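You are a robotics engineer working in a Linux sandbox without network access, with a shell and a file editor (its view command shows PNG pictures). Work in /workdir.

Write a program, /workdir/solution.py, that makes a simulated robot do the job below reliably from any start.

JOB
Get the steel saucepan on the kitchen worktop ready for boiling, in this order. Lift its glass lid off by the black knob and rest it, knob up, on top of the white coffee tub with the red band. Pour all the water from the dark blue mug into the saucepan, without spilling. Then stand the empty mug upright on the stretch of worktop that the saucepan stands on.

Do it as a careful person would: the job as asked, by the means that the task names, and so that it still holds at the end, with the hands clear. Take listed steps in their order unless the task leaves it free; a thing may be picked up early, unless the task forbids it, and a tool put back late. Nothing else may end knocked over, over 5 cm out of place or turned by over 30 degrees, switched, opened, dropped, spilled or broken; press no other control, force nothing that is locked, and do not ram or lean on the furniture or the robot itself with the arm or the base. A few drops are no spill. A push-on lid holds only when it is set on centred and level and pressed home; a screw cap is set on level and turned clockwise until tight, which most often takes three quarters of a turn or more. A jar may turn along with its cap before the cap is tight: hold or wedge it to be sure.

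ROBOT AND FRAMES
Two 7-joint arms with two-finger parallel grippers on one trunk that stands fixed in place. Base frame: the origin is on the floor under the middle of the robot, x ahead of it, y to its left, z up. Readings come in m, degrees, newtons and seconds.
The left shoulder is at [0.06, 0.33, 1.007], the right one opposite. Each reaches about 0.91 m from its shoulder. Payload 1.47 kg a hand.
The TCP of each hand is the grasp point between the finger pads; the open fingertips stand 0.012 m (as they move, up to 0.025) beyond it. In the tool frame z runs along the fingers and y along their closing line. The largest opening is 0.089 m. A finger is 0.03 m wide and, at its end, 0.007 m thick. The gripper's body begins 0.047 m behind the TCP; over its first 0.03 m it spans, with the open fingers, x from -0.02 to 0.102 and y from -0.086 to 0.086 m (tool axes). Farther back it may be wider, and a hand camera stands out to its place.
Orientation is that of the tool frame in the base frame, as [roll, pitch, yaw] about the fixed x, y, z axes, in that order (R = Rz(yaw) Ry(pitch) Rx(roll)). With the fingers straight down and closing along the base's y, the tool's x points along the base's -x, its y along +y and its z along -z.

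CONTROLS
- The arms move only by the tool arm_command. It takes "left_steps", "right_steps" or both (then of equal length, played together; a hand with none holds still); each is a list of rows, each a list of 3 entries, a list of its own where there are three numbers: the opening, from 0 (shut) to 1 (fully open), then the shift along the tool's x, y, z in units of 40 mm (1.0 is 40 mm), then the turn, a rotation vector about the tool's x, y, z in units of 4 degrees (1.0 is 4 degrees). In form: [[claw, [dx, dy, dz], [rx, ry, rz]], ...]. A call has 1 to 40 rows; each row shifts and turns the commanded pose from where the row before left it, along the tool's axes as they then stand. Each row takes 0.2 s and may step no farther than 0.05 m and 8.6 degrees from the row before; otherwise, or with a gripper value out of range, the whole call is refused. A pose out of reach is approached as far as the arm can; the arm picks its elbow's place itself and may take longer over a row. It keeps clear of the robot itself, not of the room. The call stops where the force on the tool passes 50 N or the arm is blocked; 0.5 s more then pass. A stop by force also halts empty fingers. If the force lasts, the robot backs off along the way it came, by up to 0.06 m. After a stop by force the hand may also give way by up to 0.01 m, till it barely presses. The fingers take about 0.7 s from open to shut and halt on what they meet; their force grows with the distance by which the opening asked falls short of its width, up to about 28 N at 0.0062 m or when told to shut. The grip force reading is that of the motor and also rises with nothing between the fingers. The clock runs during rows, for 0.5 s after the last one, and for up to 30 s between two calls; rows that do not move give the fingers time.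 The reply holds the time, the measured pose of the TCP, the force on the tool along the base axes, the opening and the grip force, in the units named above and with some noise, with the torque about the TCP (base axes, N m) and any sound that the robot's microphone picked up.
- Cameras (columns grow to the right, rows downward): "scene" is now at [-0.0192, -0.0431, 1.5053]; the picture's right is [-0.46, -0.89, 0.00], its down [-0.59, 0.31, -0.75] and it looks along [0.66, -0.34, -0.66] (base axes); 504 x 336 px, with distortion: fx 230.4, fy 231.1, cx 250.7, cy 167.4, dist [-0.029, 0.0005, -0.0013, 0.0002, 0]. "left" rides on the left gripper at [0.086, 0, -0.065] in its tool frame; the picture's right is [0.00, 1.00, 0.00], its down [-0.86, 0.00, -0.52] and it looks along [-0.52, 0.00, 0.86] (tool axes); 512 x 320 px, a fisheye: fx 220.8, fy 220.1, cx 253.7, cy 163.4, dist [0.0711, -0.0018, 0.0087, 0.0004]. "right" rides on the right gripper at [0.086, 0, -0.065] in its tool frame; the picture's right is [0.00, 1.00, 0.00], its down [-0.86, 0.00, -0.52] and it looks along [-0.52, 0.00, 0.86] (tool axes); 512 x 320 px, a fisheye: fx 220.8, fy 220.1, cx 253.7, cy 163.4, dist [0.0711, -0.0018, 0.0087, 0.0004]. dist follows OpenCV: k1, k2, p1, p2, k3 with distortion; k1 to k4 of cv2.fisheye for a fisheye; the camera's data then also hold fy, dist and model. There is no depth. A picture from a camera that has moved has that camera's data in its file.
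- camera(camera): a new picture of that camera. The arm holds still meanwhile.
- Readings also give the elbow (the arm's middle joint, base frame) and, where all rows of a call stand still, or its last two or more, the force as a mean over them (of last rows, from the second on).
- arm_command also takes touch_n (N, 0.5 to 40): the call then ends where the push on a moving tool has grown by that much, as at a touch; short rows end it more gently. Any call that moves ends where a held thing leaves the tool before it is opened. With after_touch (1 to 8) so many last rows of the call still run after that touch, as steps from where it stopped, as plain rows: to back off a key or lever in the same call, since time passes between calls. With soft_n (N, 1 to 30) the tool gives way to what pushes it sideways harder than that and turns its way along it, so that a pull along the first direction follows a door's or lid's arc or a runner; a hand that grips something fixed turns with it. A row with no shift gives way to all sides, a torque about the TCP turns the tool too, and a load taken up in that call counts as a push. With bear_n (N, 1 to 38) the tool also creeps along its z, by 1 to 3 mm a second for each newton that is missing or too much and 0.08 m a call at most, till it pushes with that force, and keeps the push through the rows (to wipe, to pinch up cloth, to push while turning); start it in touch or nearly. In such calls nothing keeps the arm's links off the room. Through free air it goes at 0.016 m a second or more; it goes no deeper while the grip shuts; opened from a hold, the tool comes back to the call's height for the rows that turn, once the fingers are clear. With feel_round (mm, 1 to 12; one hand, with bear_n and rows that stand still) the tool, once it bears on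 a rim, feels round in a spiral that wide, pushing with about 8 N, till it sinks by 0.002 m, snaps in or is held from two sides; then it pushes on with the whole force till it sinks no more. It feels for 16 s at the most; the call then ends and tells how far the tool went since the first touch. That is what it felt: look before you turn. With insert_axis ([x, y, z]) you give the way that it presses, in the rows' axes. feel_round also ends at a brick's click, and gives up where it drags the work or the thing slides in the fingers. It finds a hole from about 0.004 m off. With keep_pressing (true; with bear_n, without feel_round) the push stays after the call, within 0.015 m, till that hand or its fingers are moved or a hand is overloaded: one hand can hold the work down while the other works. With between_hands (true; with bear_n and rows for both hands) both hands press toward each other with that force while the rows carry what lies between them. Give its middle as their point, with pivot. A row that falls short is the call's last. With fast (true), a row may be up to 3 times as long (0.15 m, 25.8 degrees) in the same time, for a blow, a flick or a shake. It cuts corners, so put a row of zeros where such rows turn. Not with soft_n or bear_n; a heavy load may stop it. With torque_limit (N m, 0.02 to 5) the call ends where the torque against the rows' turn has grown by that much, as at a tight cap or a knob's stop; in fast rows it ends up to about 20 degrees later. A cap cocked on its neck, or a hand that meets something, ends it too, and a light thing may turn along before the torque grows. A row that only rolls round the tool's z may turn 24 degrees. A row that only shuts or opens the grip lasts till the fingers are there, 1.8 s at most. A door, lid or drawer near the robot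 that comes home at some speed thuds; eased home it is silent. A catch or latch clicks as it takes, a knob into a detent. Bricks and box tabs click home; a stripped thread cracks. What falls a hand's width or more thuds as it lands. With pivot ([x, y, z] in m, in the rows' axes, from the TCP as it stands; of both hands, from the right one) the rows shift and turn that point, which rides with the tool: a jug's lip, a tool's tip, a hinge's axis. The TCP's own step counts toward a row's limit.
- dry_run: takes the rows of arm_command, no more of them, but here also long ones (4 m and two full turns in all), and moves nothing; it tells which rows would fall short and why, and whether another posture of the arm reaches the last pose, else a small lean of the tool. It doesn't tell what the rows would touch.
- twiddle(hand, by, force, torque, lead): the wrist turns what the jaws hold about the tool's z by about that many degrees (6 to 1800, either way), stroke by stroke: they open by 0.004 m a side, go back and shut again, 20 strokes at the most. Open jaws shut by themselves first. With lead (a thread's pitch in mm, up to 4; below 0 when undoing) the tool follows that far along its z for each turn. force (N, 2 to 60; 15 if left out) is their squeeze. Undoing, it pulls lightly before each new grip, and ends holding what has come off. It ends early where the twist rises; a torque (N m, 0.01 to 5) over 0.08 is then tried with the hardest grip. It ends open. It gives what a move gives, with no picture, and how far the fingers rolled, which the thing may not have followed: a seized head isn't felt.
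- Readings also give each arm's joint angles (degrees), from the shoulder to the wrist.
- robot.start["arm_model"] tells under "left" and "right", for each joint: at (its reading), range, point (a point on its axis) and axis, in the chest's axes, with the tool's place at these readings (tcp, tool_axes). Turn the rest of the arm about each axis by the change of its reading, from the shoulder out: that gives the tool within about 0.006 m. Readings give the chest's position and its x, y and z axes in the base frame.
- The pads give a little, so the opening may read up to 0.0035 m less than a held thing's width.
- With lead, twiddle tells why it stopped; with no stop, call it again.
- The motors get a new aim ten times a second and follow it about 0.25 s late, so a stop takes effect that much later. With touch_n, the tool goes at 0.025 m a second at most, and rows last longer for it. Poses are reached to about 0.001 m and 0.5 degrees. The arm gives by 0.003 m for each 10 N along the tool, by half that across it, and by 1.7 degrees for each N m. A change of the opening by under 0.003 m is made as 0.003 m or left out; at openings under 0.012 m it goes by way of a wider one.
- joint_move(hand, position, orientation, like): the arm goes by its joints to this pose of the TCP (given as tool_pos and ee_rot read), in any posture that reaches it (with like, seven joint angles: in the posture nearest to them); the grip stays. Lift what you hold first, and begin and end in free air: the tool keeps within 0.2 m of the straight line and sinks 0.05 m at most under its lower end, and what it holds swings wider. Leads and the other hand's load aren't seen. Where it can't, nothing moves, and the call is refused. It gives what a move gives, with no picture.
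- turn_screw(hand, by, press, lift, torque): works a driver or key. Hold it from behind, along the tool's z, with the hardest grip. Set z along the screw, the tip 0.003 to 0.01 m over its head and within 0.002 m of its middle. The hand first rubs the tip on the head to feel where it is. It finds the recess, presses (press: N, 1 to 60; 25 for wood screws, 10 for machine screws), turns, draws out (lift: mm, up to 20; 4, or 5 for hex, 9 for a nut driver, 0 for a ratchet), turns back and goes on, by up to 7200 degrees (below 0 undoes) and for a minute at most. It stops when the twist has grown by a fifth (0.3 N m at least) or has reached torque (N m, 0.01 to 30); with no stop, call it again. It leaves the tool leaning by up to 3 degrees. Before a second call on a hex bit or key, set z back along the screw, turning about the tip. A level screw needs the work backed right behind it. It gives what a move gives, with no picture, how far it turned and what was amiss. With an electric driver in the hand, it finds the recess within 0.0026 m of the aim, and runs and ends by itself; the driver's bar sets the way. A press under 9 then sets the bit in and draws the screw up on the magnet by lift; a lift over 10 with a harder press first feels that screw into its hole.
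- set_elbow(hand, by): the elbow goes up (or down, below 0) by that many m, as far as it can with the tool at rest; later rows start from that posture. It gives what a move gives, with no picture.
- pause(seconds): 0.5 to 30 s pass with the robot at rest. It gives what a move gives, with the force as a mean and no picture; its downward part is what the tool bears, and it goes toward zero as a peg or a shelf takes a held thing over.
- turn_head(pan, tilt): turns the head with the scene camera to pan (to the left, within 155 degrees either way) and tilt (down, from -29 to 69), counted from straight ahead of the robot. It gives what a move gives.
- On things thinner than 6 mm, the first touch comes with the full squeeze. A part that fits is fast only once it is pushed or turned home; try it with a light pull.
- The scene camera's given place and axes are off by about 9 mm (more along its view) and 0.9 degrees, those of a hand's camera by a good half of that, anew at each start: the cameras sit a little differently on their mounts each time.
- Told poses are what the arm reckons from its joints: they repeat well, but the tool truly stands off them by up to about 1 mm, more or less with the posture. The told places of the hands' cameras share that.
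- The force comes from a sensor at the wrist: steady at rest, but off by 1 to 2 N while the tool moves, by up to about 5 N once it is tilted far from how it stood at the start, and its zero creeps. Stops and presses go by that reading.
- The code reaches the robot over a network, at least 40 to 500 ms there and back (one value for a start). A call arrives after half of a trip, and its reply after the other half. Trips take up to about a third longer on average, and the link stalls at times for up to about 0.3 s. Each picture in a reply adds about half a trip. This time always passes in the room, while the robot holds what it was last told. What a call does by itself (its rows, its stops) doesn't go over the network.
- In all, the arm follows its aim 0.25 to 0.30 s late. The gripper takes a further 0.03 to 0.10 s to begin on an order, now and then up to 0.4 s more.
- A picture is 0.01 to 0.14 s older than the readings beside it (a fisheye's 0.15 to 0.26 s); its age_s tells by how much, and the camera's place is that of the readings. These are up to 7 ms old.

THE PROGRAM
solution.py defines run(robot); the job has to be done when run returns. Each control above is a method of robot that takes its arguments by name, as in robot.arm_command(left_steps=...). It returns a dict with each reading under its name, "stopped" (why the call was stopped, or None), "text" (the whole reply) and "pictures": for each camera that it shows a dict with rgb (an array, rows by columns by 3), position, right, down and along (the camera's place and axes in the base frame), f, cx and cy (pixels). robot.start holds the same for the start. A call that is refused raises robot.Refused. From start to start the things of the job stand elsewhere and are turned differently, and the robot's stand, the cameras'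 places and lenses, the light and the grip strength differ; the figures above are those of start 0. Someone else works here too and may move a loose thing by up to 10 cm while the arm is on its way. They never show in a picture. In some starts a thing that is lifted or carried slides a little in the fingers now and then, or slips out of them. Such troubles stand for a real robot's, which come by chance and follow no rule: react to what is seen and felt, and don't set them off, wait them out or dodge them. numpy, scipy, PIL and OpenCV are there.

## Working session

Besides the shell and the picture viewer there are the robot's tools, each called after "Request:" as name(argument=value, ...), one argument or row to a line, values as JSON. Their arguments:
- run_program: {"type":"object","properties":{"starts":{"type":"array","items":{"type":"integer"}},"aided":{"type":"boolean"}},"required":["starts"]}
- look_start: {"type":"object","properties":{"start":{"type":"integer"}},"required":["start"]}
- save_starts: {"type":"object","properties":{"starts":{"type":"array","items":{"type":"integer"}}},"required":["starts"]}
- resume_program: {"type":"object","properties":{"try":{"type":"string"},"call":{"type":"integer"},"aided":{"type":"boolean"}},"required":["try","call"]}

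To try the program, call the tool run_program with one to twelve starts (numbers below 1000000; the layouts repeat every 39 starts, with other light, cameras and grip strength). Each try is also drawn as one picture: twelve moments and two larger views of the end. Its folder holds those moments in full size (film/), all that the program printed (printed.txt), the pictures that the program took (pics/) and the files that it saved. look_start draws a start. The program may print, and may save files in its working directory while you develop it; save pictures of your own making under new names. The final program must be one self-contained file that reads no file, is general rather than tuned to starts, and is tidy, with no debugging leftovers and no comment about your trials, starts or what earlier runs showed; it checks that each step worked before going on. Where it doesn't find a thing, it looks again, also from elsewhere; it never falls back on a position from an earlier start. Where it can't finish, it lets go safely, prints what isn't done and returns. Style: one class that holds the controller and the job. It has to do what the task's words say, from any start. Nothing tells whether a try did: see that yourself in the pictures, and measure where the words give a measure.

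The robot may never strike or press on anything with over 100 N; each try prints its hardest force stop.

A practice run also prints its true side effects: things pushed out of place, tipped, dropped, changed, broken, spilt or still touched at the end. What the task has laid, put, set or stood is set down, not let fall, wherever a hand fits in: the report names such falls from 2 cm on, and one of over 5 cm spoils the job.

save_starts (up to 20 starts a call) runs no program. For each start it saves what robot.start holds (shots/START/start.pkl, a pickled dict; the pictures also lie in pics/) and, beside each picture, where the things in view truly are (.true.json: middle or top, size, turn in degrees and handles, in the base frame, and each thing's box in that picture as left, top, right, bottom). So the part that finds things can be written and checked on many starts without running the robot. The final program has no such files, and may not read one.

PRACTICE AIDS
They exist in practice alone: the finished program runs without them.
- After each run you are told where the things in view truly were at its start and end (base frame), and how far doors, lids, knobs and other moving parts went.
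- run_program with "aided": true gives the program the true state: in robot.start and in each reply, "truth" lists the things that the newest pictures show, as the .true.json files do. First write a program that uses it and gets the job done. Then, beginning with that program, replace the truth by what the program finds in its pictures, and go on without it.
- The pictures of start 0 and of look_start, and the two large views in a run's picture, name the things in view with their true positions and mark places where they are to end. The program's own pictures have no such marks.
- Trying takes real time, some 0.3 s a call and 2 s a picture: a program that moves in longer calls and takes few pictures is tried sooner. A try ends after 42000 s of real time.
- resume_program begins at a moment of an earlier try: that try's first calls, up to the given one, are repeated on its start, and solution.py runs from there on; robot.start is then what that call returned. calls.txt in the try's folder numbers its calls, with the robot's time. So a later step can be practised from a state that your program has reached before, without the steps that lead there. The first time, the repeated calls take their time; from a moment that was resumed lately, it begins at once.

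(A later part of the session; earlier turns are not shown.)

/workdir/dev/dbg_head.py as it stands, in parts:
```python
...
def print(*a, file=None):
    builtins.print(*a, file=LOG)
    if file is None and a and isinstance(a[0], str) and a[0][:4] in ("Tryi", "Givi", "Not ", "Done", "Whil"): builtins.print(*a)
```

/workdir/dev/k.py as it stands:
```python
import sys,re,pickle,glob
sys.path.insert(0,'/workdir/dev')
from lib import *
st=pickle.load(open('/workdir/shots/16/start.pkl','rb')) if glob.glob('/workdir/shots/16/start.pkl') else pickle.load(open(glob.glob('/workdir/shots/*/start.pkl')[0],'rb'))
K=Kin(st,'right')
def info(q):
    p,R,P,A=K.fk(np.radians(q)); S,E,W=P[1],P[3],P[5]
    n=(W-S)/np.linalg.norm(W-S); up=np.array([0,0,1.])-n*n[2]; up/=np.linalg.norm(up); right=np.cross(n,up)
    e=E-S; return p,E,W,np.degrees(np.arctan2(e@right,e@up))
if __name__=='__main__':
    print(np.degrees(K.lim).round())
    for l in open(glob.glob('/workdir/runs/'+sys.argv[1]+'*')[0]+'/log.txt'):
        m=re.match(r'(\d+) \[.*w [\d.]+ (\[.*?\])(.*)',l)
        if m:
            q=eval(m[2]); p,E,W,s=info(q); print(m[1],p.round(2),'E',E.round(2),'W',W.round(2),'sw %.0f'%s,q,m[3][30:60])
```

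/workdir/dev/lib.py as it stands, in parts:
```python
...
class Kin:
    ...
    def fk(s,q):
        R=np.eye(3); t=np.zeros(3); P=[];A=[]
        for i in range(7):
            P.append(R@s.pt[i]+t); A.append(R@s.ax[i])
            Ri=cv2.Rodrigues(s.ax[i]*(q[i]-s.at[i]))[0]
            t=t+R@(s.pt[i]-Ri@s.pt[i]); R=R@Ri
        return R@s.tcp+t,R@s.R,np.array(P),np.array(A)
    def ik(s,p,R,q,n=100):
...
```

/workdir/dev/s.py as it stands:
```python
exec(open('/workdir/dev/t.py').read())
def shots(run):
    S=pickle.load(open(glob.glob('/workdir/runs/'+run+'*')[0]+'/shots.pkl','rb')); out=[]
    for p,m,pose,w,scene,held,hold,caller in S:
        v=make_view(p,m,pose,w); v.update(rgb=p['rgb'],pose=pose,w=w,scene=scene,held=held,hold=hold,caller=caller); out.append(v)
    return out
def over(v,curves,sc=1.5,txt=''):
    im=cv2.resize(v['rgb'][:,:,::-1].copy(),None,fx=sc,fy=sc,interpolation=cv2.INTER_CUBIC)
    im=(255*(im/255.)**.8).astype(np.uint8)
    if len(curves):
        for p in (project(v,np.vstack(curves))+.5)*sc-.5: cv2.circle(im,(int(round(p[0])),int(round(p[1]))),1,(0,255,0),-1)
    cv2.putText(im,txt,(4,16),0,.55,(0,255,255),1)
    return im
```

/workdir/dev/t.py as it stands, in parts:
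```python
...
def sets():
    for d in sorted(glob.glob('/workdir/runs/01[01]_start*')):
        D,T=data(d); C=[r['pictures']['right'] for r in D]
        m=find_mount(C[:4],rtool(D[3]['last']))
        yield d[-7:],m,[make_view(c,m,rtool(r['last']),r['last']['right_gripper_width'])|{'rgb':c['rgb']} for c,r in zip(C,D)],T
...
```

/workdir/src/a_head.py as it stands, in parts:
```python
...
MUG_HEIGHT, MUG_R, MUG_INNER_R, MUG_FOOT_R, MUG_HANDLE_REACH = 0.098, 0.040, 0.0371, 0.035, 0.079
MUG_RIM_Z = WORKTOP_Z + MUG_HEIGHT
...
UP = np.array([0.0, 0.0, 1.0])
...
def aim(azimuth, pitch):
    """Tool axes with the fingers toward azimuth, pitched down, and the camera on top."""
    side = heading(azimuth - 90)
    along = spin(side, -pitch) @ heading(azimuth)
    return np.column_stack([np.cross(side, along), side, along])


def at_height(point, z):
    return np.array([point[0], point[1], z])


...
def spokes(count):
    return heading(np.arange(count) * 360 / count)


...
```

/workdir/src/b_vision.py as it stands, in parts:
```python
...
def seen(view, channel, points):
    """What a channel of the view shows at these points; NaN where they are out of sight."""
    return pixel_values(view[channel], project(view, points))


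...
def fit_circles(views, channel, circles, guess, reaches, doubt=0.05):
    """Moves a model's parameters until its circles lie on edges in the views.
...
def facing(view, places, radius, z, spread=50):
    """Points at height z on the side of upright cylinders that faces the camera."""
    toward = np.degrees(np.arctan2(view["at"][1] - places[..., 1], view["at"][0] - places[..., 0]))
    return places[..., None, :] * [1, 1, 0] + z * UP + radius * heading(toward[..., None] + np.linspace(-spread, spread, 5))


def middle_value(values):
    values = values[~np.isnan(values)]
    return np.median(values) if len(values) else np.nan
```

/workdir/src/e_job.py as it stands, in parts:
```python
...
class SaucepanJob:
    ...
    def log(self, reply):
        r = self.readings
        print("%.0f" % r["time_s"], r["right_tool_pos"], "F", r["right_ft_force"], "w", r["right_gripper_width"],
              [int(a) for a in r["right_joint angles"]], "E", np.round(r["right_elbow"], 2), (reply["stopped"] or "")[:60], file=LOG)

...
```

```bash
cd /workdir; cut -c1-190 runs/014_start0/log.txt | awk '/lid off/{f=1} f' | head -120
```

```text
lid off [ 0.0008 -0.0029  0.    ] [0. 0. 1.]
79 [0.6175, -0.1134, 1.1798] F [-0.6, -0.3, 0.1] w 0.0883 [-29, 10, 65, 87, -37, 67, 57] E [ 0.15 -0.32  1.29] 
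LOOK 12 look_down_on_mug t=79
  mug [ 0.6508 -0.1235  1.0083] [0.9847] 1.0 -0.74394447 0.20295647
see mug [ 0.6508 -0.1235  1.0083]
  edge -46.0 0.08700000000000001 0.93771195 0.37036657
  pan [(array([ 0.5139, -0.3065]), 0.86), (array([ 0.5219, -0.3005]), 0.83), (array([ 0.4479, -0.3465]), 0.64)]
see pan [ 0.5139 -0.3065  0.993 ]
turn (array([ 0.6208, -0.0935,  1.0083]), (-55.0, 55.0))
84 [0.6244, -0.0866, 1.0434] F [-0.5, -0.2, 0.0] w 0.0883 [5, 34, 48, 75, -63, 94, 109] E [ 0.25 -0.27  1.23] 
LOOK 13 take t=84
  mug [ 0.6499 -0.1237  1.0081] [1.] 0.9666666666666667 -1.3117931 -0.0125878975
  mug [ 0.7064 -0.1886  0.999 ] [0.5861] 0.5 -0.11473707 0.056015003
  mug [ 0.5528 -0.2375  1.0044] [0.4481] 0.5333333333333333 -0.082210764 0.018514948
  mug [ 0.7183 -0.1833  1.003 ] [0.4239] 0.4 -0.26965392 0.04189602
Trying again: the mug is not where it was
89 [0.3602, -0.2503, 1.1795] F [-1.1, -0.3, 0.4] w 0.0883 [15, -64, 5, 146, -10, 55, 22] E [-0.17 -0.39  1.18] 
LOOK 14 seek t=89
92 [0.4001, -0.3603, 1.1998] F [-1.5, -0.3, 0.4] w 0.0883 [21, -72, -24, 153, -18, 34, -6] E [-0.18 -0.45  1.14] 
LOOK 15 seek t=94
96 [0.4294, -0.2204, 1.2004] F [-1.8, 0.0, 0.3] w 0.0883 [-26, -71, 36, 150, 50, 31, -18] E [-0.16 -0.19  1.14] 
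LOOK 16 seek t=96
  mug [ 0.6502 -0.1234  1.0089] [0.6692] 0.8777777777777778 -0.97524077 0.7026289
100 [0.6166, -0.1143, 1.18] F [-1.0, -0.5, 0.1] w 0.0883 [-83, -42, 78, 87, 33, 65, 16] E [ 0.09 -0.14  1.23] 
LOOK 17 look_down_on_mug t=100
  mug [ 0.6508 -0.1231  1.0084] [0.9421] 1.0 -0.757947 0.19545975
see mug [ 0.6508 -0.1231  1.0084]
  pan [(array([ 0.5139, -0.3065]), 0.9), (array([ 0.4479, -0.3465]), 0.65), (array([ 0.4379, -0.3465]), 0.64)]
see pan [ 0.5139 -0.3065  0.993 ]
turn (array([ 0.6208, -0.0931,  1.0084]), (-55.0, 55.0))
105 [0.6248, -0.0861, 1.0441] F [-0.4, 0.0, 0.0] w 0.0883 [-95, -66, 85, 77, 33, 78, 60] E [ 0.13 -0.07  1.13] 
LOOK 18 take t=105
  mug [ 0.6501 -0.1237  1.0078] [1.] 1.0 -1.3017713 -0.020889109
  mug [ 0.7061 -0.1801  1.0095] [0.5695] 0.5333333333333333 -0.95792586 0.035976708
  mug [ 0.5552 -0.2356  1.0072] [0.4707] 0.5166666666666667 -0.14513347 0.010053053
  mug [ 0.7242 -0.186   0.9917] [0.4576] 0.43333333333333335 -0.35461733 -0.016549999
Trying again: the mug is not where it was
110 [0.3605, -0.2504, 1.1799] F [-0.9, -0.2, 0.4] w 0.0883 [-22, -72, 21, 145, 29, 61, -11] E [-0.18 -0.21  1.14] 
LOOK 19 seek t=110
112 [0.4001, -0.3603, 1.2005] F [-1.6, -0.6, 0.2] w 0.0883 [-10, -64, -4, 152, 35, 39, -46] E [-0.18 -0.29  1.18] 
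LOOK 20 seek t=112
115 [0.4293, -0.2195, 1.1994] F [-1.5, -0.8, 0.2] w 0.0883 [-20, -67, 33, 151, 40, 27, -11] E [-0.17 -0.22  1.16] 
LOOK 21 seek t=115
  mug [ 0.6504 -0.1232  1.0083] [0.6704] 0.8888888888888888 -0.8821166 0.6666004
118 [0.6172, -0.115, 1.1803] F [-0.9, -0.3, 0.3] w 0.0883 [-81, -36, 82, 88, 24, 62, 21] E [ 0.09 -0.16  1.25] 
LOOK 22 look_down_on_mug t=118
  mug [ 0.6508 -0.1228  1.0081] [0.941] 1.0 -0.76008886 0.16309312
see mug [ 0.6508 -0.1228  1.0081]
  pan [(array([ 0.5139, -0.3065]), 0.91), (array([ 0.5219, -0.3005]), 0.84), (array([ 0.5119, -0.2945]), 0.79)]
see pan [ 0.5139 -0.3065  0.993 ]
turn (array([ 0.6209, -0.0928,  1.0081]), (-55.0, 55.0))
123 [0.625, -0.0862, 1.0437] F [-0.2, 0.0, -0.1] w 0.0883 [-94, -61, 90, 78, 27, 75, 63] E [ 0.13 -0.08  1.15] 
LOOK 23 take t=123
  mug [ 0.6501 -0.1237  1.0078] [1.] 1.0 -1.2769966 0.028477745
see mug [ 0.6501 -0.1237  1.0078]
125 [0.6299, -0.0947, 1.0321] F [-0.7, -0.3, 0.1] w 0.0883 [-95, -62, 90, 80, 27, 73, 63] E [ 0.13 -0.08  1.14] 
128 [0.6507, -0.1238, 0.9895] F [-0.5, -0.3, 0.1] w 0.0883 [-97, -64, 93, 85, 30, 66, 61] E [ 0.14 -0.07  1.13] 
LOOK 24 check_between_fingers t=128
  held mug [-0.0054 -0.0005 -0.0016 -0.4753 -0.0415] 1.0
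133 [0.6203, -0.0934, 0.997] F [-0.3, -0.1, -4.1] w 0.0811 [-91, -64, 91, 86, 29, 69, 64] E [ 0.12 -0.07  1.13] 
142 [0.6203, -0.0935, 0.9975] F [-0.6, -0.5, -3.6] w 0.0811 [-114, -11, 129, 114, 58, 37, -77] E [ 0.14 -0.26  1.29] 
143 [0.6203, -0.0939, 0.9981] F [-0.7, -0.3, -3.8] w 0.0811 [-113, -11, 128, 114, 57, 37, -77] E [ 0.13 -0.26  1.29] 
144 [0.6204, -0.0938, 0.995] F [0.0, 0.0, -2.2] w 0.0811 [-115, -11, 130, 114, 57, 37, -77] E [ 0.14 -0.26  1.29] stopped in row 3 (right hand): the force on the tool changed
149 [0.5948, -0.1305, 1.0493] F [-0.5, -0.3, 0.5] w 0.0888 [-111, 3, 126, 118, 37, 37, -65] E [ 0.1  -0.33  1.3 ] 
152 [0.5862, -0.0854, 1.1796] F [-0.9, -0.4, 0.3] w 0.0888 [-119, -2, 152, 90, -26, 65, 54] E [ 0.11 -0.29  1.3 ] 
LOOK 25 look_down_on_mug t=152
  mug [ 0.6213 -0.0944  1.0084] [0.9538] 1.0 -0.7789257 0.233311
see mug [ 0.6213 -0.0944  1.0084]
  pan [(array([ 0.5139, -0.3065]), 0.88), (array([ 0.5139, -0.2545]), 0.59), (array([ 0.5079, -0.2725]), 0.58)]
see pan [ 0.5139 -0.3065  0.993 ]
side -60.0 -26.0
156 [0.5789, -0.0193, 0.9608] F [-1.0, -0.3, -0.5] w 0.0888 [-104, -55, 144, 71, -45, 90, 118] E [ 0.16 -0.08  1.14] 
LOOK 26 take t=156
  mug [ 0.6205 -0.0948  1.008 ] [1.] 1.0 -1.2222115 1.3889974
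see mug [ 0.6205 -0.0948  1.008 ]
158 [0.5851, -0.0335, 0.9598] F [-1.1, -0.1, -0.3] w 0.0888 [-106, -54, 145, 73, -46, 90, 118] E [ 0.16 -0.09  1.14] 
161 [0.617, -0.0897, 0.961] F [-1.0, -0.1, -0.7] w 0.0888 [-108, -50, 142, 82, -50, 82, 120] E [ 0.17 -0.1   1.16] 
LOOK 27 check_between_fingers t=161
  held mug [ 0.  0. -0. -0. -0.] 0.7959183673469388
166 [0.6169, -0.0899, 1.0521] F [-0.8, 0.0, -0.2] w 0.0 [-106, -42, 140, 80, -53, 85, 113] E [ 0.16 -0.12  1.2 ] stopped in row 8 (right hand): the held thing left the tool;
Trying again: the mug slipped out of the fingers
167 [0.6162, -0.0895, 1.1518] F [-1.0, -0.3, -0.4] w 0.0 [-106, -39, 136, 72, -54, 89, 102] E [ 0.15 -0.13  1.21] 
172 [0.3602, -0.2503, 1.1793] F [-1.2, -0.3, -0.1] w 0.0888 [-90, 74, 161, 140, -62, 96, 65] E [ 0.07 -0.6   1.14] 
LOOK 28 seek t=174
177 [0.3997, -0.3608, 1.2002] F [-1.6, -0.4, 0.3] w 0.0888 [-137, 83, 147, 150, -48, 47, 15] E [-0.13 -0.55  1.08] 
LOOK 29 seek t=178
181 [0.4311, -0.2204, 1.2002] F [-1.7, -0.4, 0.1] w 0.0888 [-150, 55, 175, 149, -53, 33, 56] E [-0.12 -0.44  1.22] 
LOOK 30 seek t=182
  mug [ 0.6229 -0.0976  1.0081] [0.6377] 0.8944444444444445 -1.1076573 0.5463129
186 [0.5888, -0.0882, 1.18] F [-0.7, 0.0, 0.2] w 0.0888 [-114, -2, 146, 90, -26, 64, 54] E [ 0.11 -0.29  1.3 ] 
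LOOK 31 look_down_on_mug t=186
  mug [ 0.6227 -0.0979  1.0081] [1.] 1.0 -0.62338036 0.21374698
see mug [ 0.6227 -0.0979  1.0081]
  pan [(array([ 0.5119, -0.3065]), 0.89), (array([ 0.5039, -0.2785]), 0.61), (array([ 0.5139, -0.2545]), 0.6)]
see pan [ 0.5119 -0.3065  0.993 ]
side -60.0 -26.0
190 [0.5804, -0.0231, 0.9605] F [-0.9, 0.0, -0.7] w 0.0888 [-105, -54, 145, 72, -46, 90, 118] E [ 0.16 -0.08  1.14] 
LOOK 32 take t=190
  mug [ 0.6221 -0.0976  1.0083] [1.] 1.0 -1.2314632 1.5468961
see mug [ 0.6221 -0.0976  1.0083]
192 [0.5862, -0.0361, 0.9599] F [-1.0, 0.0, -0.6] w 0.0888 [-105, -53, 144, 74, -46, 89, 119] E [ 0.16 -0.09  1.14] 
196 [0.6186, -0.0928, 0.9599] F [-0.8, -0.3, -0.6] w 0.0888 [-109, -49, 144, 82, -51, 82, 121] E [ 0.17 -0.1   1.17] 
LOOK 33 check_between_fingers t=196
  held mug [-0.0004  0.0004 -0.0002  0.0038  0.0027] 1.0
200 [0.6193, -0.093, 1.0748] F [-0.9, 0.0, -4.5] w 0.0785 [-107, -41, 140, 78, -53, 87, 110] E [ 0.16 -0.13  1.2 ] 
LOOK 34 measure_hold t=200
  held mug [ 0.  0. -0. -0. -0.] 0.74
hold [48.5558 -0.5719 -2.5007] 0.2538140990872545
208 [0.4981, -0.3607, 1.0744] F [-1.6, -0.5, -4.4] w 0.0785 [-129, 64, 126, 161, -137, 43, 99] E [-0.07 -0.55  1.16] 
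weight 4.2
212 [0.4514, -0.3881, 1.0736] F [-1.8, -0.3, -4.3] w 0.0785 [-148, 67, 135, 168, -135, 34, 79] E [-0.14 -0.5   1.15] 
LOOK 35 measure_hold t=212
  held mug [ 0.001   0.0008 -0.004   0.0245  0.0057] 1.0
hold [44.4498  0.2759 -2.7852] 20.523968928852263
  pan [(array([ 0.5059, -0.3145]), 0.93), (array([ 0.5919, -0.3565]), 0.59), (array([ 0.5839, -0.3485]), 0.56)]
see pan [ 0.5059 -0.3145  0.993 ]
215 [0.4878, -0.3804, 1.0667] F [-1.8, -0.6, -4.5] w 0.0785 [-138, 58, 133, 162, -137, 42, 85] E [-0.09 -0.51  1.19] 
222 [0.494, -0.35, 1.0923] F [-2.2, -0.9, -3.4] w 0.0785 [-140, 43, 151, 165, -141, 61, 15] E [-0.05 -0.46  1.25] 
LOOK 36 measure_hold t=222
  held mug [0.0002 0.     0.     0.001  0.0024] 0.8936170212765957
```

View /workdir/runs/014_start0/film.png

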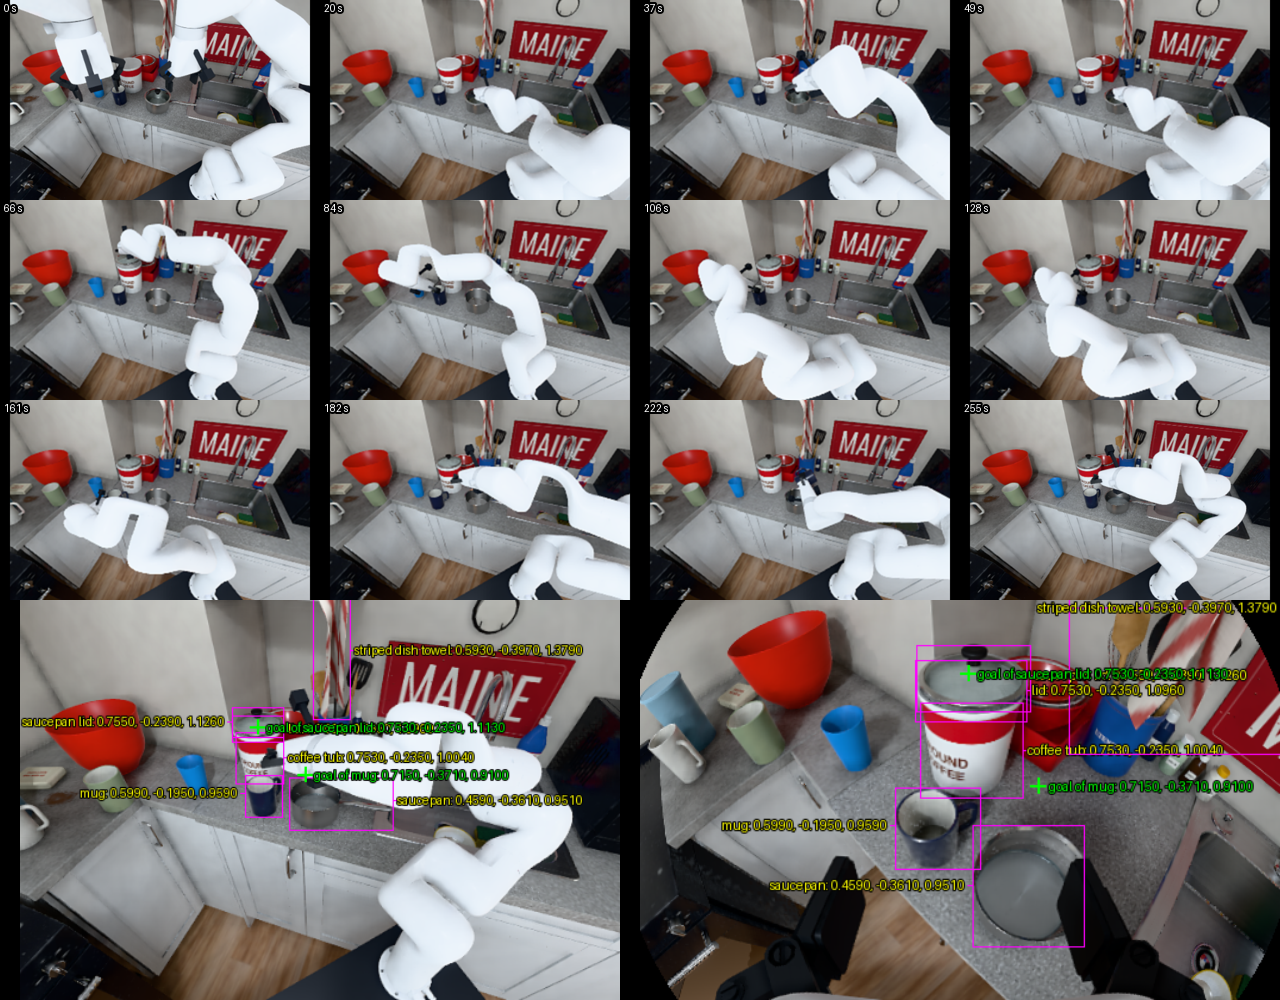

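```bash
cd /workdir; for s in 29 17; do echo == $s; cut -c1-150 runs/014_start$s/log.txt | awk '/lid off/{f=1} f' | grep -v '^LOOK\|^see\|^  mug' | sed 's/ F \[[^]]*\]//'; done; grep -h 'weight\|lighter\|^turn\|^side' runs/014_start2/log.txt
```

```text
== 29
lid off [0.0013 0.0009 0.0001] [0. 0. 1.]
52 [0.6531, -0.1057, 1.1802] w 0.0884 [-21, 23, 68, 76, -52, 75, 61] E [ 0.2  -0.33  1.27] 
  edge -46.0 0.06 0.89958316 0.4341955
  pan [(array([ 0.5491, -0.3393]), 0.77), (array([ 0.4151, -0.3873]), 0.65), (array([ 0.5611, -0.2793]), 0.62)]
turn (array([ 0.5971, -0.1767,  1.0081]), (0.0, 55.0))
56 [0.6416, -0.1166, 1.0438] w 0.0884 [-47, 17, 76, 111, -57, 38, 61] E [ 0.17 -0.37  1.28] 
58 [0.6507, -0.1169, 1.0312] w 0.0884 [-42, 20, 72, 110, -60, 38, 63] E [ 0.18 -0.37  1.28] 
61 [0.6875, -0.1175, 0.9894] w 0.0884 [-31, 29, 61, 104, -70, 38, 67] E [ 0.23 -0.38  1.25] 
  held mug [-0.006   0.0003 -0.0013 -0.5189  0.0126] 1.0
69 [0.597, -0.1773, 0.9983] w 0.0808 [-84, 13, 104, 128, -59, 26, 62] E [ 0.12 -0.38  1.3 ] 
74 [0.5978, -0.1775, 0.9978] w 0.0808 [-73, 58, 97, 122, -52, 39, -11] E [ 0.18 -0.55  1.16] 
75 [0.5976, -0.1766, 0.9934] w 0.0808 [-73, 58, 96, 122, -52, 38, -11] E [ 0.18 -0.55  1.17] stopped in row 3 (right hand): the f
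79 [0.5713, -0.2133, 1.0477] w 0.0888 [-83, 60, 107, 123, -46, 47, -14] E [ 0.14 -0.57  1.17] 
83 [0.5628, -0.1688, 1.18] w 0.0888 [-97, 16, 132, 103, -41, 66, 58] E [ 0.09 -0.38  1.3 ] 
  pan [(array([ 0.5471, -0.3433]), 0.9), (array([ 0.5351, -0.3153]), 0.52), (array([ 0.4571, -0.2373]), 0.52)]
side -60.0 -20.0
87 [0.5562, -0.104, 0.9594] w 0.0888 [-102, -40, 144, 97, -53, 84, 127] E [ 0.14 -0.12  1.2 ] 
88 [0.5608, -0.1172, 0.9606] w 0.0888 [-102, -38, 143, 99, -54, 82, 128] E [ 0.14 -0.13  1.21] 
92 [0.5946, -0.1725, 0.9609] w 0.0888 [-106, -37, 139, 103, -58, 75, 128] E [ 0.15 -0.14  1.22] 
  held mug [ 0.      0.0004 -0.0006  0.0041  0.0047] 1.0
97 [0.5947, -0.172, 1.0759] w 0.0796 [-102, -26, 136, 100, -61, 82, 117] E [ 0.13 -0.18  1.25] 
  held mug [-0.0004 -0.0002 -0.0009  0.0026  0.0054] 1.0
hold [47.0837  0.6251 -1.8866] 0.3432818210555329
103 [0.5279, -0.3953, 1.0759] w 0.0796 [-127, 57, 123, 155, -140, 44, 104] E [-0.04 -0.54  1.19] 
weight 4.3
107 [0.4795, -0.4185, 1.0744] w 0.0796 [-144, 59, 132, 162, -138, 38, 84] E [-0.11 -0.5   1.19] 
  held mug [-0.  0.  0. -0. -0.] 1.0
hold [47.0837  0.6251 -1.8866] 20.935783089787076
  pan [(array([ 0.5411, -0.3493]), 0.92), (array([ 0.6251, -0.3893]), 0.73), (array([ 0.6271, -0.3973]), 0.71)]
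110 [0.5181, -0.4143, 1.0651] w 0.0796 [-134, 51, 127, 157, -142, 44, 91] E [-0.06 -0.51  1.21] 
117 [0.5252, -0.3844, 1.0915] w 0.0796 [-142, 35, 147, 159, -145, 60, 19] E [-0.03 -0.44  1.27] 
  held mug [-0.0001  0.0002 -0.      0.0002 -0.0006] 0.9791666666666666
hold [47.0796  0.8095 -1.7634] 117.26807217966288
126 [0.521, -0.4022, 1.062] w 0.0784 [-122, 67, 117, 158, -142, 52, 93] E [-0.04 -0.58  1.14] 
127 [0.5282, -0.3945, 1.0766] w 0.0784 [-120, 68, 118, 156, -140, 52, 94] E [-0.03 -0.58  1.14] 
lighter 1.5999999999999996
136 [0.6132, -0.2032, 0.9907] w 0.0788 [-14, 34, 62, 114, -103, 105, 130] E [ 0.25 -0.33  1.23] 
  held mug [ 0.0017 -0.0002 -0.0105 -0.0188 -0.0011] 0.9772727272727273
hold [36.4198  0.5631 -1.5509] 1.225137066725263
138 [0.6155, -0.2048, 0.9835] w 0.0788 [-13, 35, 60, 114, -104, 105, 131] E [ 0.26 -0.33  1.23] 
139 [0.6156, -0.2042, 0.972] w 0.0788 [-12, 37, 59, 114, -105, 106, 133] E [ 0.26 -0.33  1.23] stopped in row 4 (right hand): the
144 [0.5646, -0.1432, 0.9718] w 0.0888 [-2, 39, 61, 112, -99, 115, 136] E [ 0.27 -0.29  1.22] 
147 [0.5837, -0.1988, 1.1796] w 0.0888 [-62, 41, 117, 99, -69, 87, 67] E [ 0.18 -0.46  1.24] 
150 [0.4302, -0.2206, 1.1999] w 0.0888 [-91, 71, 153, 146, -87, 81, 73] E [ 0.08 -0.59  1.15] 
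Done.
== 17
lid off [0.0014 0.0019 0.001 ] [0. 0. 1.]
56 [0.753, -0.0927, 1.1804] w 0.0884 [19, 29, 10, 59, -39, 60, 52] E [ 0.24 -0.26  1.24] 
  edge -46.0 0.07200000000000001 0.90401864 0.39193124
  pan [(array([ 0.6558, -0.3056]), 1.0), (array([ 0.6638, -0.2436]), 0.66), (array([ 0.6338, -0.3096]), 0.64)]
side 0.0 22.0
60 [0.701, -0.1047, 0.9612] w 0.0884 [24, 21, 0, 113, -141, 41, 153] E [ 0.2  -0.26  1.26] 
62 [0.714, -0.1048, 0.9618] w 0.0884 [24, 23, 0, 111, -141, 40, 152] E [ 0.21 -0.26  1.25] 
66 [0.78, -0.1049, 0.9615] w 0.0884 [20, 33, 0, 94, -141, 33, 150] E [ 0.25 -0.26  1.22] 
  held mug [ 0.0001  0.0006 -0.0004  0.0053  0.0067] 0.9591836734693877
72 [0.7797, -0.1047, 1.0757] w 0.0792 [19, 25, 0, 90, -127, 23, 133] E [ 0.22 -0.27  1.25] 
  held mug [-0.0001  0.0005 -0.0005  0.0056  0.0065] 0.98
hold [47.9541  0.3935 -2.7437] 0.4196802586745903
80 [0.6404, -0.358, 1.0758] w 0.0784 [6, -6, -8, 128, -158, 22, 160] E [ 0.08 -0.34  1.3 ] 
weight 4.9
84 [0.5932, -0.3854, 1.0733] w 0.0784 [4, -15, -9, 138, -156, 24, 136] E [ 0.03 -0.34  1.3 ] 
  held mug [-0.0003  0.0005 -0.0005 -0.0086  0.006 ] 1.0
hold [47.5503  0.8936 -2.3538] 20.328784453092148
  pan [(array([ 0.6478, -0.3116]), 0.92), (array([ 0.7318, -0.3496]), 0.56), (array([ 0.7238, -0.3576]), 0.55)]
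88 [0.6303, -0.3782, 1.0639] w 0.0784 [5, -7, -8, 132, -154, 28, 136] E [ 0.07 -0.34  1.3 ] 
95 [0.6344, -0.3488, 1.0918] w 0.0784 [2, -6, 3, 137, -146, 50, 39] E [ 0.08 -0.33  1.3 ] 
  held mug [-0. -0.  0. -0.  0.] 0.94
hold [47.5503  0.8936 -2.3538] 116.6963277435324
104 [0.6332, -0.3658, 1.0605] w 0.0784 [10, -7, -12, 131, -160, 25, 159] E [ 0.08 -0.34  1.3 ] 
106 [0.6398, -0.3588, 1.076] w 0.0784 [10, -7, -12, 128, -158, 23, 159] E [ 0.08 -0.34  1.3 ] 
lighter 1.5000000000000004
115 [0.7415, -0.1498, 0.9907] w 0.0784 [24, 26, 1, 103, -113, 50, 133] E [ 0.22 -0.26  1.25] 
  held mug [ 0.0044  0.0001 -0.0051  0.0126  0.0024] 1.0
hold [41.7095  0.9809 -5.8363] 0.47439268727786826
117 [0.7452, -0.1527, 0.9777] w 0.0784 [23, 27, 1, 102, -114, 49, 134] E [ 0.23 -0.26  1.24] 
119 [0.7452, -0.153, 0.9672] w 0.0784 [23, 29, 1, 103, -115, 50, 136] E [ 0.23 -0.25  1.24] stopped in row 5 (right hand): the for
124 [0.6695, -0.1252, 0.9673] w 0.0888 [28, 20, 4, 116, -112, 58, 138] E [ 0.19 -0.25  1.26] 
126 [0.7128, -0.1446, 1.1797] w 0.0888 [13, 21, 12, 66, -27, 65, 44] E [ 0.21 -0.28  1.26] 
130 [0.4304, -0.22, 1.1998] w 0.0888 [14, -56, 5, 152, -34, 24, 43] E [-0.15 -0.38  1.21] 
Done.
turn (array([ 0.5887, -0.2353,  1.0077]), (-80.0, 60.0))
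side -45.0 -23.0
weight 1.6
lighter 1.4000000000000001
```

```bash
cd /workdir; cat > dev/x.py <<'E'
import sys; sys.path.insert(0,'/workdir/dev')
from k import *
import re
# drifted postures from logs, tracked by min-norm IK to HOME, then joint-linear to the nominal one
Q=[]
for f in glob.glob('/workdir/runs/01[2-4]*/log.txt'):
    for l in open(f):
        m=re.match(r'(\d+) \[.*w [\d.]+ (\[.*?\])(.*)',l)
        if m: Q.append(np.radians(eval(m[2])))
for H in ((np.array([.44,-.17,1.27]),aim(-15,40)),(np.array([.45,-.15,1.25]),aim(-10,55))):
    qn,e=K.ik(*H,np.radians([-10,-25,30,110,-10,50,30])); print('nominal',np.degrees(qn).round(),e,info(np.degrees(qn))[1:])
    out=[]
    for q in Q[::3]:
        p,R=K.fk(q)[:2]; sw=Rot.from_matrix(R.T@H[1]).as_rotvec()
        for t in np.linspace(0,1,15): q,e=K.ik(p+t*(H[0]-p),R@Rot.from_rotvec(t*sw).as_matrix(),q,20)
        P=np.array([K.fk(q+t*(qn-q))[0] for t in np.linspace(0,1,21)])-H[0]
        out.append((np.linalg.norm(P,axis=1).max(),P.min(0).round(2),P.max(0).round(2),np.degrees(q).round(),info(np.degrees(q))[1].round(2)))
    out.sort(key=lambda o:-o[0])
    for o in out[:30:4]: print(round(o[0],3),*o[1:])
E
python dev/x.py
```

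```text
nominal [-10. -42.  30. 118.  -9.  58.  38.] 9.798362334038701e-07 (array([-0.0958, -0.2771,  1.2549]), array([ 0.2081, -0.1566,  1.3829]), np.float64(-40.192759361692836))
0.33 [-0.02 -0.03 -0.  ] [0.03 0.12 0.32] [-100.  -62.   33.   82. -111.  -95.  167.] [ 0.13 -0.1   1.18]
0.29 [-0.   -0.   -0.28] [ 0.07  0.04 -0.  ] [-128.   32.  175.  115.  -47.   74.   65.] [-0.01 -0.42  1.28]
0.283 [-0.   -0.   -0.28] [ 0.06  0.04 -0.  ] [-118.   33.  169.  114.  -52.   79.   68.] [ 0.01 -0.44  1.28]
0.27 [-0.   -0.   -0.26] [ 0.05  0.06 -0.  ] [-98.  36. 159. 113. -61.  88.  73.] [ 0.06 -0.46  1.27]
0.265 [-0.   -0.   -0.26] [ 0.04  0.07 -0.  ] [-86.  39. 154. 112. -66.  94.  76.] [ 0.09 -0.48  1.26]
0.26 [-0.   -0.   -0.25] [ 0.03  0.09 -0.  ] [-68.  46. 149. 112. -76. 106.  79.] [ 0.15 -0.49  1.24]
0.058 [-0.05 -0.02 -0.  ] [-0.    0.    0.03] [ 91. -38. -25. 113. -65.  92.  75.] [ 0.08 -0.47  1.27]
0.051 [-0.04 -0.02 -0.  ] [-0.    0.    0.02] [ 85. -37. -22. 113. -62.  89.  74.] [ 0.07 -0.47  1.27]
nominal [ -8. -30.  29. 107.  -4.  70.  33.] 3.917922980959905e-07 (array([-0.0446, -0.2901,  1.2827]), array([ 0.2518, -0.1565,  1.4154]), np.float64(-27.629288269506574))
0.379 [-0.   -0.04 -0.  ] [0.06 0.17 0.37] [-102.  -46.   56.   63. -124.  -95.  175.] [ 0.14 -0.15  1.23]
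0.219 [-0.   -0.   -0.21] [ 0.06  0.02 -0.  ] [-135.   25.  175.  106.  -29.   76.   51.] [ 0.01 -0.39  1.3 ]
0.208 [-0.  -0.  -0.2] [ 0.05  0.03 -0.  ] [-111.   27.  159.  104.  -39.   82.   58.] [ 0.05 -0.42  1.29]
0.204 [-0.  -0.  -0.2] [ 0.04  0.04 -0.  ] [-98.  29. 152. 104. -45.  86.  62.] [ 0.07 -0.44  1.29]
0.202 [-0.  -0.  -0.2] [ 0.04  0.05 -0.  ] [-91.  31. 149. 103. -48.  89.  64.] [ 0.08 -0.44  1.28]
0.201 [-0.   -0.   -0.19] [ 0.03  0.05 -0.  ] [-87.  33. 147. 103. -50.  91.  66.] [ 0.1  -0.45  1.28]
0.065 [-0.04 -0.02 -0.  ] [-0.    0.    0.04] [ 97. -34. -34. 103. -52.  92.  67.] [ 0.1  -0.45  1.27]
0.057 [-0.04 -0.02 -0.  ] [-0.   -0.    0.04] [ 91. -32. -32. 103. -49.  90.  65.] [ 0.09 -0.45  1.28]
```

```bash
cd /workdir; sed -i 's/for H in .*/for H in ((np.array([.50,-.12,1.25]),aim(0,55)),(np.array([.49,-.13,1.25]),aim(15,55))):/; s/\[-10,-25,30,110,-10,50,30\]/[0,0,40,90,-20,60,40]/' dev/x.py; python dev/x.py
```

```text
nominal [ -7. -20.  30. 101.  -4.  65.  26.] 1.5986826583661617e-05 (array([ 0.0036, -0.2967,  1.2973]), array([ 0.3023, -0.153 ,  1.4129]), np.float64(-17.26656999171854))
0.444 [-0.06 -0.05  0.  ] [0.05 0.19 0.43] [-123.  -43.   71.   36. -113.  -95.  175.] [ 0.21 -0.2   1.23]
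0.189 [-0.02 -0.   -0.17] [0.01 0.08 0.  ] [-51.  46. 132.  96. -70. 101.  63.] [ 0.21 -0.45  1.24]
0.168 [-0.   -0.   -0.16] [0.02 0.05 0.  ] [-68.  34. 132.  97. -56.  88.  58.] [ 0.15 -0.44  1.27]
0.159 [-0.   -0.   -0.15] [0.04 0.02 0.  ] [-117.   18.  157.  100.  -30.   71.   43.] [ 0.06 -0.38  1.3 ]
0.158 [-0.   -0.   -0.15] [0.03 0.04 0.  ] [-86.  25. 138.  98. -44.  79.  52.] [ 0.1  -0.42  1.29]
0.156 [-0.   -0.   -0.15] [0.03 0.03 0.  ] [-93.  23. 142.  99. -40.  76.  49.] [ 0.09 -0.41  1.29]
0.074 [-0.04 -0.02 -0.  ] [-0.    0.    0.06] [102. -29. -46.  98. -49.  82.  54.] [ 0.12 -0.43  1.28]
0.065 [-0.04 -0.02  0.  ] [-0.    0.    0.05] [ 98. -27. -44.  98. -47.  80.  53.] [ 0.11 -0.42  1.29]
nominal [ -3. -24.  23. 106.   7.  62.   4.] 6.703731106518944e-07 (array([-0.0156, -0.3052,  1.2937]), array([ 0.2946, -0.1878,  1.4087]), np.float64(-16.441567729558457))
0.392 [-0.02 -0.06  0.  ] [0.05 0.16 0.39] [-112.  -40.   69.   56. -115.  -95.  159.] [ 0.17 -0.19  1.24]
0.244 [-0.03 -0.   -0.23] [0.01 0.1  0.  ] [-54.  55. 137. 101. -70.  99.  51.] [ 0.22 -0.48  1.21]
0.227 [-0.01 -0.   -0.22] [0.01 0.08 0.  ] [-66.  46. 135. 102. -59.  88.  47.] [ 0.17 -0.48  1.24]
0.208 [-0.  -0.  -0.2] [0.03 0.05 0.  ] [-86.  35. 139. 103. -44.  75.  38.] [ 0.1  -0.46  1.27]
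0.205 [-0.  -0.  -0.2] [0.03 0.05 0.  ] [-91.  32. 141. 104. -40.  73.  36.] [ 0.09 -0.45  1.28]
0.201 [-0.   -0.   -0.19] [0.04 0.03 0.  ] [-115.   25.  154.  105.  -26.   66.   27.] [ 0.05 -0.41  1.29]
0.091 [-0.06 -0.03 -0.  ] [-0.    0.    0.06] [105. -40. -44. 102. -52.  81.  43.] [ 0.14 -0.48  1.25]
0.077 [-0.05 -0.02  0.  ] [-0.    0.    0.06] [ 99. -37. -43. 103. -48.  78.  41.] [ 0.12 -0.47  1.26]
```

```bash
cd /workdir; cat > dev/x.py <<'E'
import sys; sys.path.insert(0,'/workdir/dev')
from k import *
import re
Q=[]
for f in glob.glob('/workdir/runs/01[2-4]*/log.txt'):
    for l in open(f):
        m=re.match(r'(\d+) \[.*w [\d.]+ (\[.*?\])(.*)',l)
        if m: Q.append(np.radians(eval(m[2])))
for H in ((np.array([.53,-.10,1.25]),aim(0,55)),(np.array([.50,-.07,1.24]),aim(-10,60))):
    qn,e=K.ik(*H,np.radians([0,0,40,90,-20,60,40])); print('nominal',np.degrees(qn).round(),e,info(np.degrees(qn))[1:])
    out=[]
    for q in Q[::5]:
        p,R=K.fk(q)[:2]; sw=Rot.from_matrix(R.T@H[1]).as_rotvec()
        for t in np.linspace(0,1,15): q,e=K.ik(p+t*(H[0]-p),R@Rot.from_rotvec(t*sw).as_matrix(),q,20)
        q0=q; P=[H[0]]; n=int(np.degrees(abs(qn-q)).max()/35)
        for s in np.linspace(0,1,n+1)[1:]:
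            q2,e=K.ik(*H,q0+s*(qn-q0)); P+=[K.fk(q+t*(q2-q))[0] for t in np.linspace(0,1,7)]; q=q2
        P=np.array(P)-H[0]
        out.append((np.linalg.norm(P,axis=1).max(),n,P.min(0).round(2),P.max(0).round(2),np.degrees(q0).round()))
    out.sort(key=lambda o:-o[0])
    for o in out[:16:2]: print(round(o[0],3),*o[1:])
E
python dev/x.py
```

```text
nominal [ -7. -13.  34.  94. -10.  65.  30.] 2.2349236102847304e-06 (array([ 0.0427, -0.2977,  1.3023]), array([ 0.3345, -0.1379,  1.4144]), np.float64(-11.143478870518647))
0.594 4 [-0.24 -0.12 -0.  ] [0.02 0.19 0.54] [-128.  -48.   61.   31.  -98.  -95.  174.]
0.109 2 [-0.  -0.  -0.1] [0.01 0.03 0.01] [-57.  32. 121.  90. -58.  87.  57.]
0.104 2 [-0.  -0.  -0.1] [0.02 0.01 0.01] [-95.  14. 138.  93. -34.  72.  45.]
0.102 2 [-0.  -0.  -0.1] [0.02 0.02 0.01] [-89.  15. 134.  93. -36.  73.  46.]
0.1 2 [-0.  -0.  -0.1] [0.01 0.02 0.01] [-69.  23. 123.  92. -47.  79.  52.]
0.1 3 [-0.01 -0.   -0.1 ] [0.02 0.02 0.01] [-115.   11.  154.   93.  -27.   69.   41.]
0.099 2 [-0.  -0.  -0.1] [0.02 0.02 0.01] [-77.  20. 126.  92. -42.  76.  50.]
0.026 1 [-0.01 -0.01 -0.  ] [0.   0.   0.02] [-51. -30.  59.  94.  20.  67.  11.]
nominal [ -2.  -7.  39.  87. -17.  78.  48.] 2.90058273763995e-06 (array([ 0.066 , -0.2974,  1.3027]), array([ 0.325 , -0.0961,  1.4281]), np.float64(-6.848836303815594))
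0.572 4 [-0.19 -0.14 -0.  ] [0.05 0.14 0.54] [-130.  -48.   53.   16.  -95.  -95.  175.]
0.063 2 [-0.01 -0.   -0.06] [0.01 0.02 0.01] [-35.  38. 118.  83. -67. 106.  73.]
0.06 2 [-0.01 -0.   -0.06] [0.01 0.02 0.01] [-98.   7. 143.  87. -28.  81.  54.]
0.058 2 [-0.   -0.   -0.06] [0.01 0.01 0.01] [-86.   8. 133.  86. -31.  82.  56.]
0.056 2 [-0.   -0.   -0.05] [0.   0.02 0.01] [-46.  26. 114.  84. -53.  95.  67.]
0.055 3 [-0.01 -0.   -0.05] [0.01 0.01 0.01] [-115.    6.  158.   87.  -26.   80.   53.]
0.052 2 [-0.   -0.   -0.05] [0.01 0.01 0.01] [-71.  11. 121.  86. -35.  84.  58.]
0.047 1 [-0.02 -0.02 -0.  ] [0.   0.   0.04] [-57. -34.  65.  87.  21.  78.  23.]
```

```bash
cd /workdir; cat > dev/x.py <<'E'
exec(open('/workdir/dev/s.py').read())
for run in ('013','014_start0','014_start2','014_start29','014_start17'):
    S=shots(run)
    for i,v in enumerate(S):
        if v['caller'] in('take','look_down_on_mug') and 'tub' in v['scene'] and v['w']>.08:
            x,sh=fit_circles([v],'grey',lambda x:[(x,UP,MUG_INNER_R,-1,0)],v['scene']['mug'],(8,4,2,2),np.array([.01,.01,.001]))
            ring=x+(MUG_R-.0012)*spokes(24)
            f=facing(v,x,MUG_R-.001,x[2]-.004)
            print(run,i,v['caller'][:4],round(sh,2),'facing %.2f %.2f'%(middle_value(seen(v,'light',f)),middle_value(seen(v,'blue',f))),'ring %.2f %.2f'%(middle_value(seen(v,'light',ring)),middle_value(seen(v,'blue',ring))))
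for n,m,V,T in sets():
    x=at_height(T['mug'],MUG_RIM_Z); ring=x+(MUG_R-.0012)*spokes(24); vs=V[:4]
    print(n,'facing %.2f %.2f'%tuple(middle_value(np.array([seen(v,c,facing(v,x,MUG_R-.001,x[2]-.004)) for v in vs])) for c in('light','blue')),'ring %.2f %.2f'%tuple(middle_value(np.array([seen(v,c,ring) for v in vs])) for c in('light','blue')))
E
python dev/x.py | awk '{printf "%s   ", $0; if (NR%2==0) print ""}'
```

```text
013 18 look 1.0 facing -0.60 0.11 ring -0.68 0.21   013 19 take 0.97 facing -1.31 1.08 ring -0.58 0.09   
013 25 look 1.0 facing -0.65 0.10 ring -0.69 0.20   014_start0 12 look 1.0 facing -0.75 0.20 ring -0.72 0.26   
014_start0 13 take 0.97 facing -1.31 -0.01 ring -1.17 0.28   014_start0 17 look 1.0 facing -0.77 0.20 ring -0.78 0.24   
014_start0 18 take 1.0 facing -1.31 -0.02 ring -1.11 0.32   014_start0 22 look 1.0 facing -0.77 0.16 ring -0.76 0.25   
014_start0 23 take 1.0 facing -1.27 0.03 ring -1.12 0.31   014_start0 25 look 1.0 facing -0.76 0.24 ring -0.72 0.28   
014_start0 26 take 1.0 facing -1.22 1.39 ring -0.70 0.15   014_start0 31 look 1.0 facing -0.62 0.21 ring -0.70 0.29   
014_start0 32 take 1.0 facing -1.23 1.55 ring -0.71 0.18   014_start0 38 look 1.0 facing -0.76 0.15 ring -0.80 0.26   
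014_start2 6 look 1.0 facing -0.84 0.13 ring -0.82 0.20   014_start2 7 take 0.93 facing -1.28 0.12 ring -1.10 0.25   
014_start2 9 look 1.0 facing -0.87 0.17 ring -0.77 0.19   014_start2 10 take 0.97 facing -1.10 0.79 ring -0.69 0.16   
014_start2 16 look 1.0 facing -0.83 0.14 ring -0.78 0.19   014_start29 6 look 1.0 facing -0.80 0.03 ring -0.75 0.13   
014_start29 7 take 1.0 facing -1.27 0.04 ring -1.09 0.19   014_start29 9 look 1.0 facing -0.87 0.13 ring -0.82 0.15   
014_start29 10 take 1.0 facing -1.42 0.43 ring -0.78 0.13   014_start29 16 look 1.0 facing -0.96 0.07 ring -0.84 0.13   
014_start17 6 look 1.0 facing -0.77 0.14 ring -0.76 0.19   014_start17 7 take 0.98 facing -1.41 1.35 ring -0.62 0.14   
014_start17 13 look 1.0 facing -0.64 0.09 ring -0.68 0.18   _start1 facing -0.69 0.30 ring -0.25 0.11   
start11 facing -1.02 0.53 ring -0.35 0.12   start17 facing -1.26 0.81 ring -0.37 0.10   
_start2 facing -0.77 0.35 ring -0.17 0.11   start20 facing -0.75 0.35 ring -0.01 0.09   
start22 facing -1.00 0.33 ring -0.29 0.07   start24 facing -0.97 0.18 ring -0.48 0.12   
start27 facing -0.99 0.38 ring -0.22 0.13   start29 facing -1.02 0.42 ring -0.33 0.10   
_start3 facing -1.24 0.49 ring -0.45 0.10   start31 facing -0.40 0.23 ring -0.21 0.09   
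start36 facing -0.95 0.51 ring -0.32 0.13   _start6 facing -0.63 0.21 ring -0.27 0.07   
```

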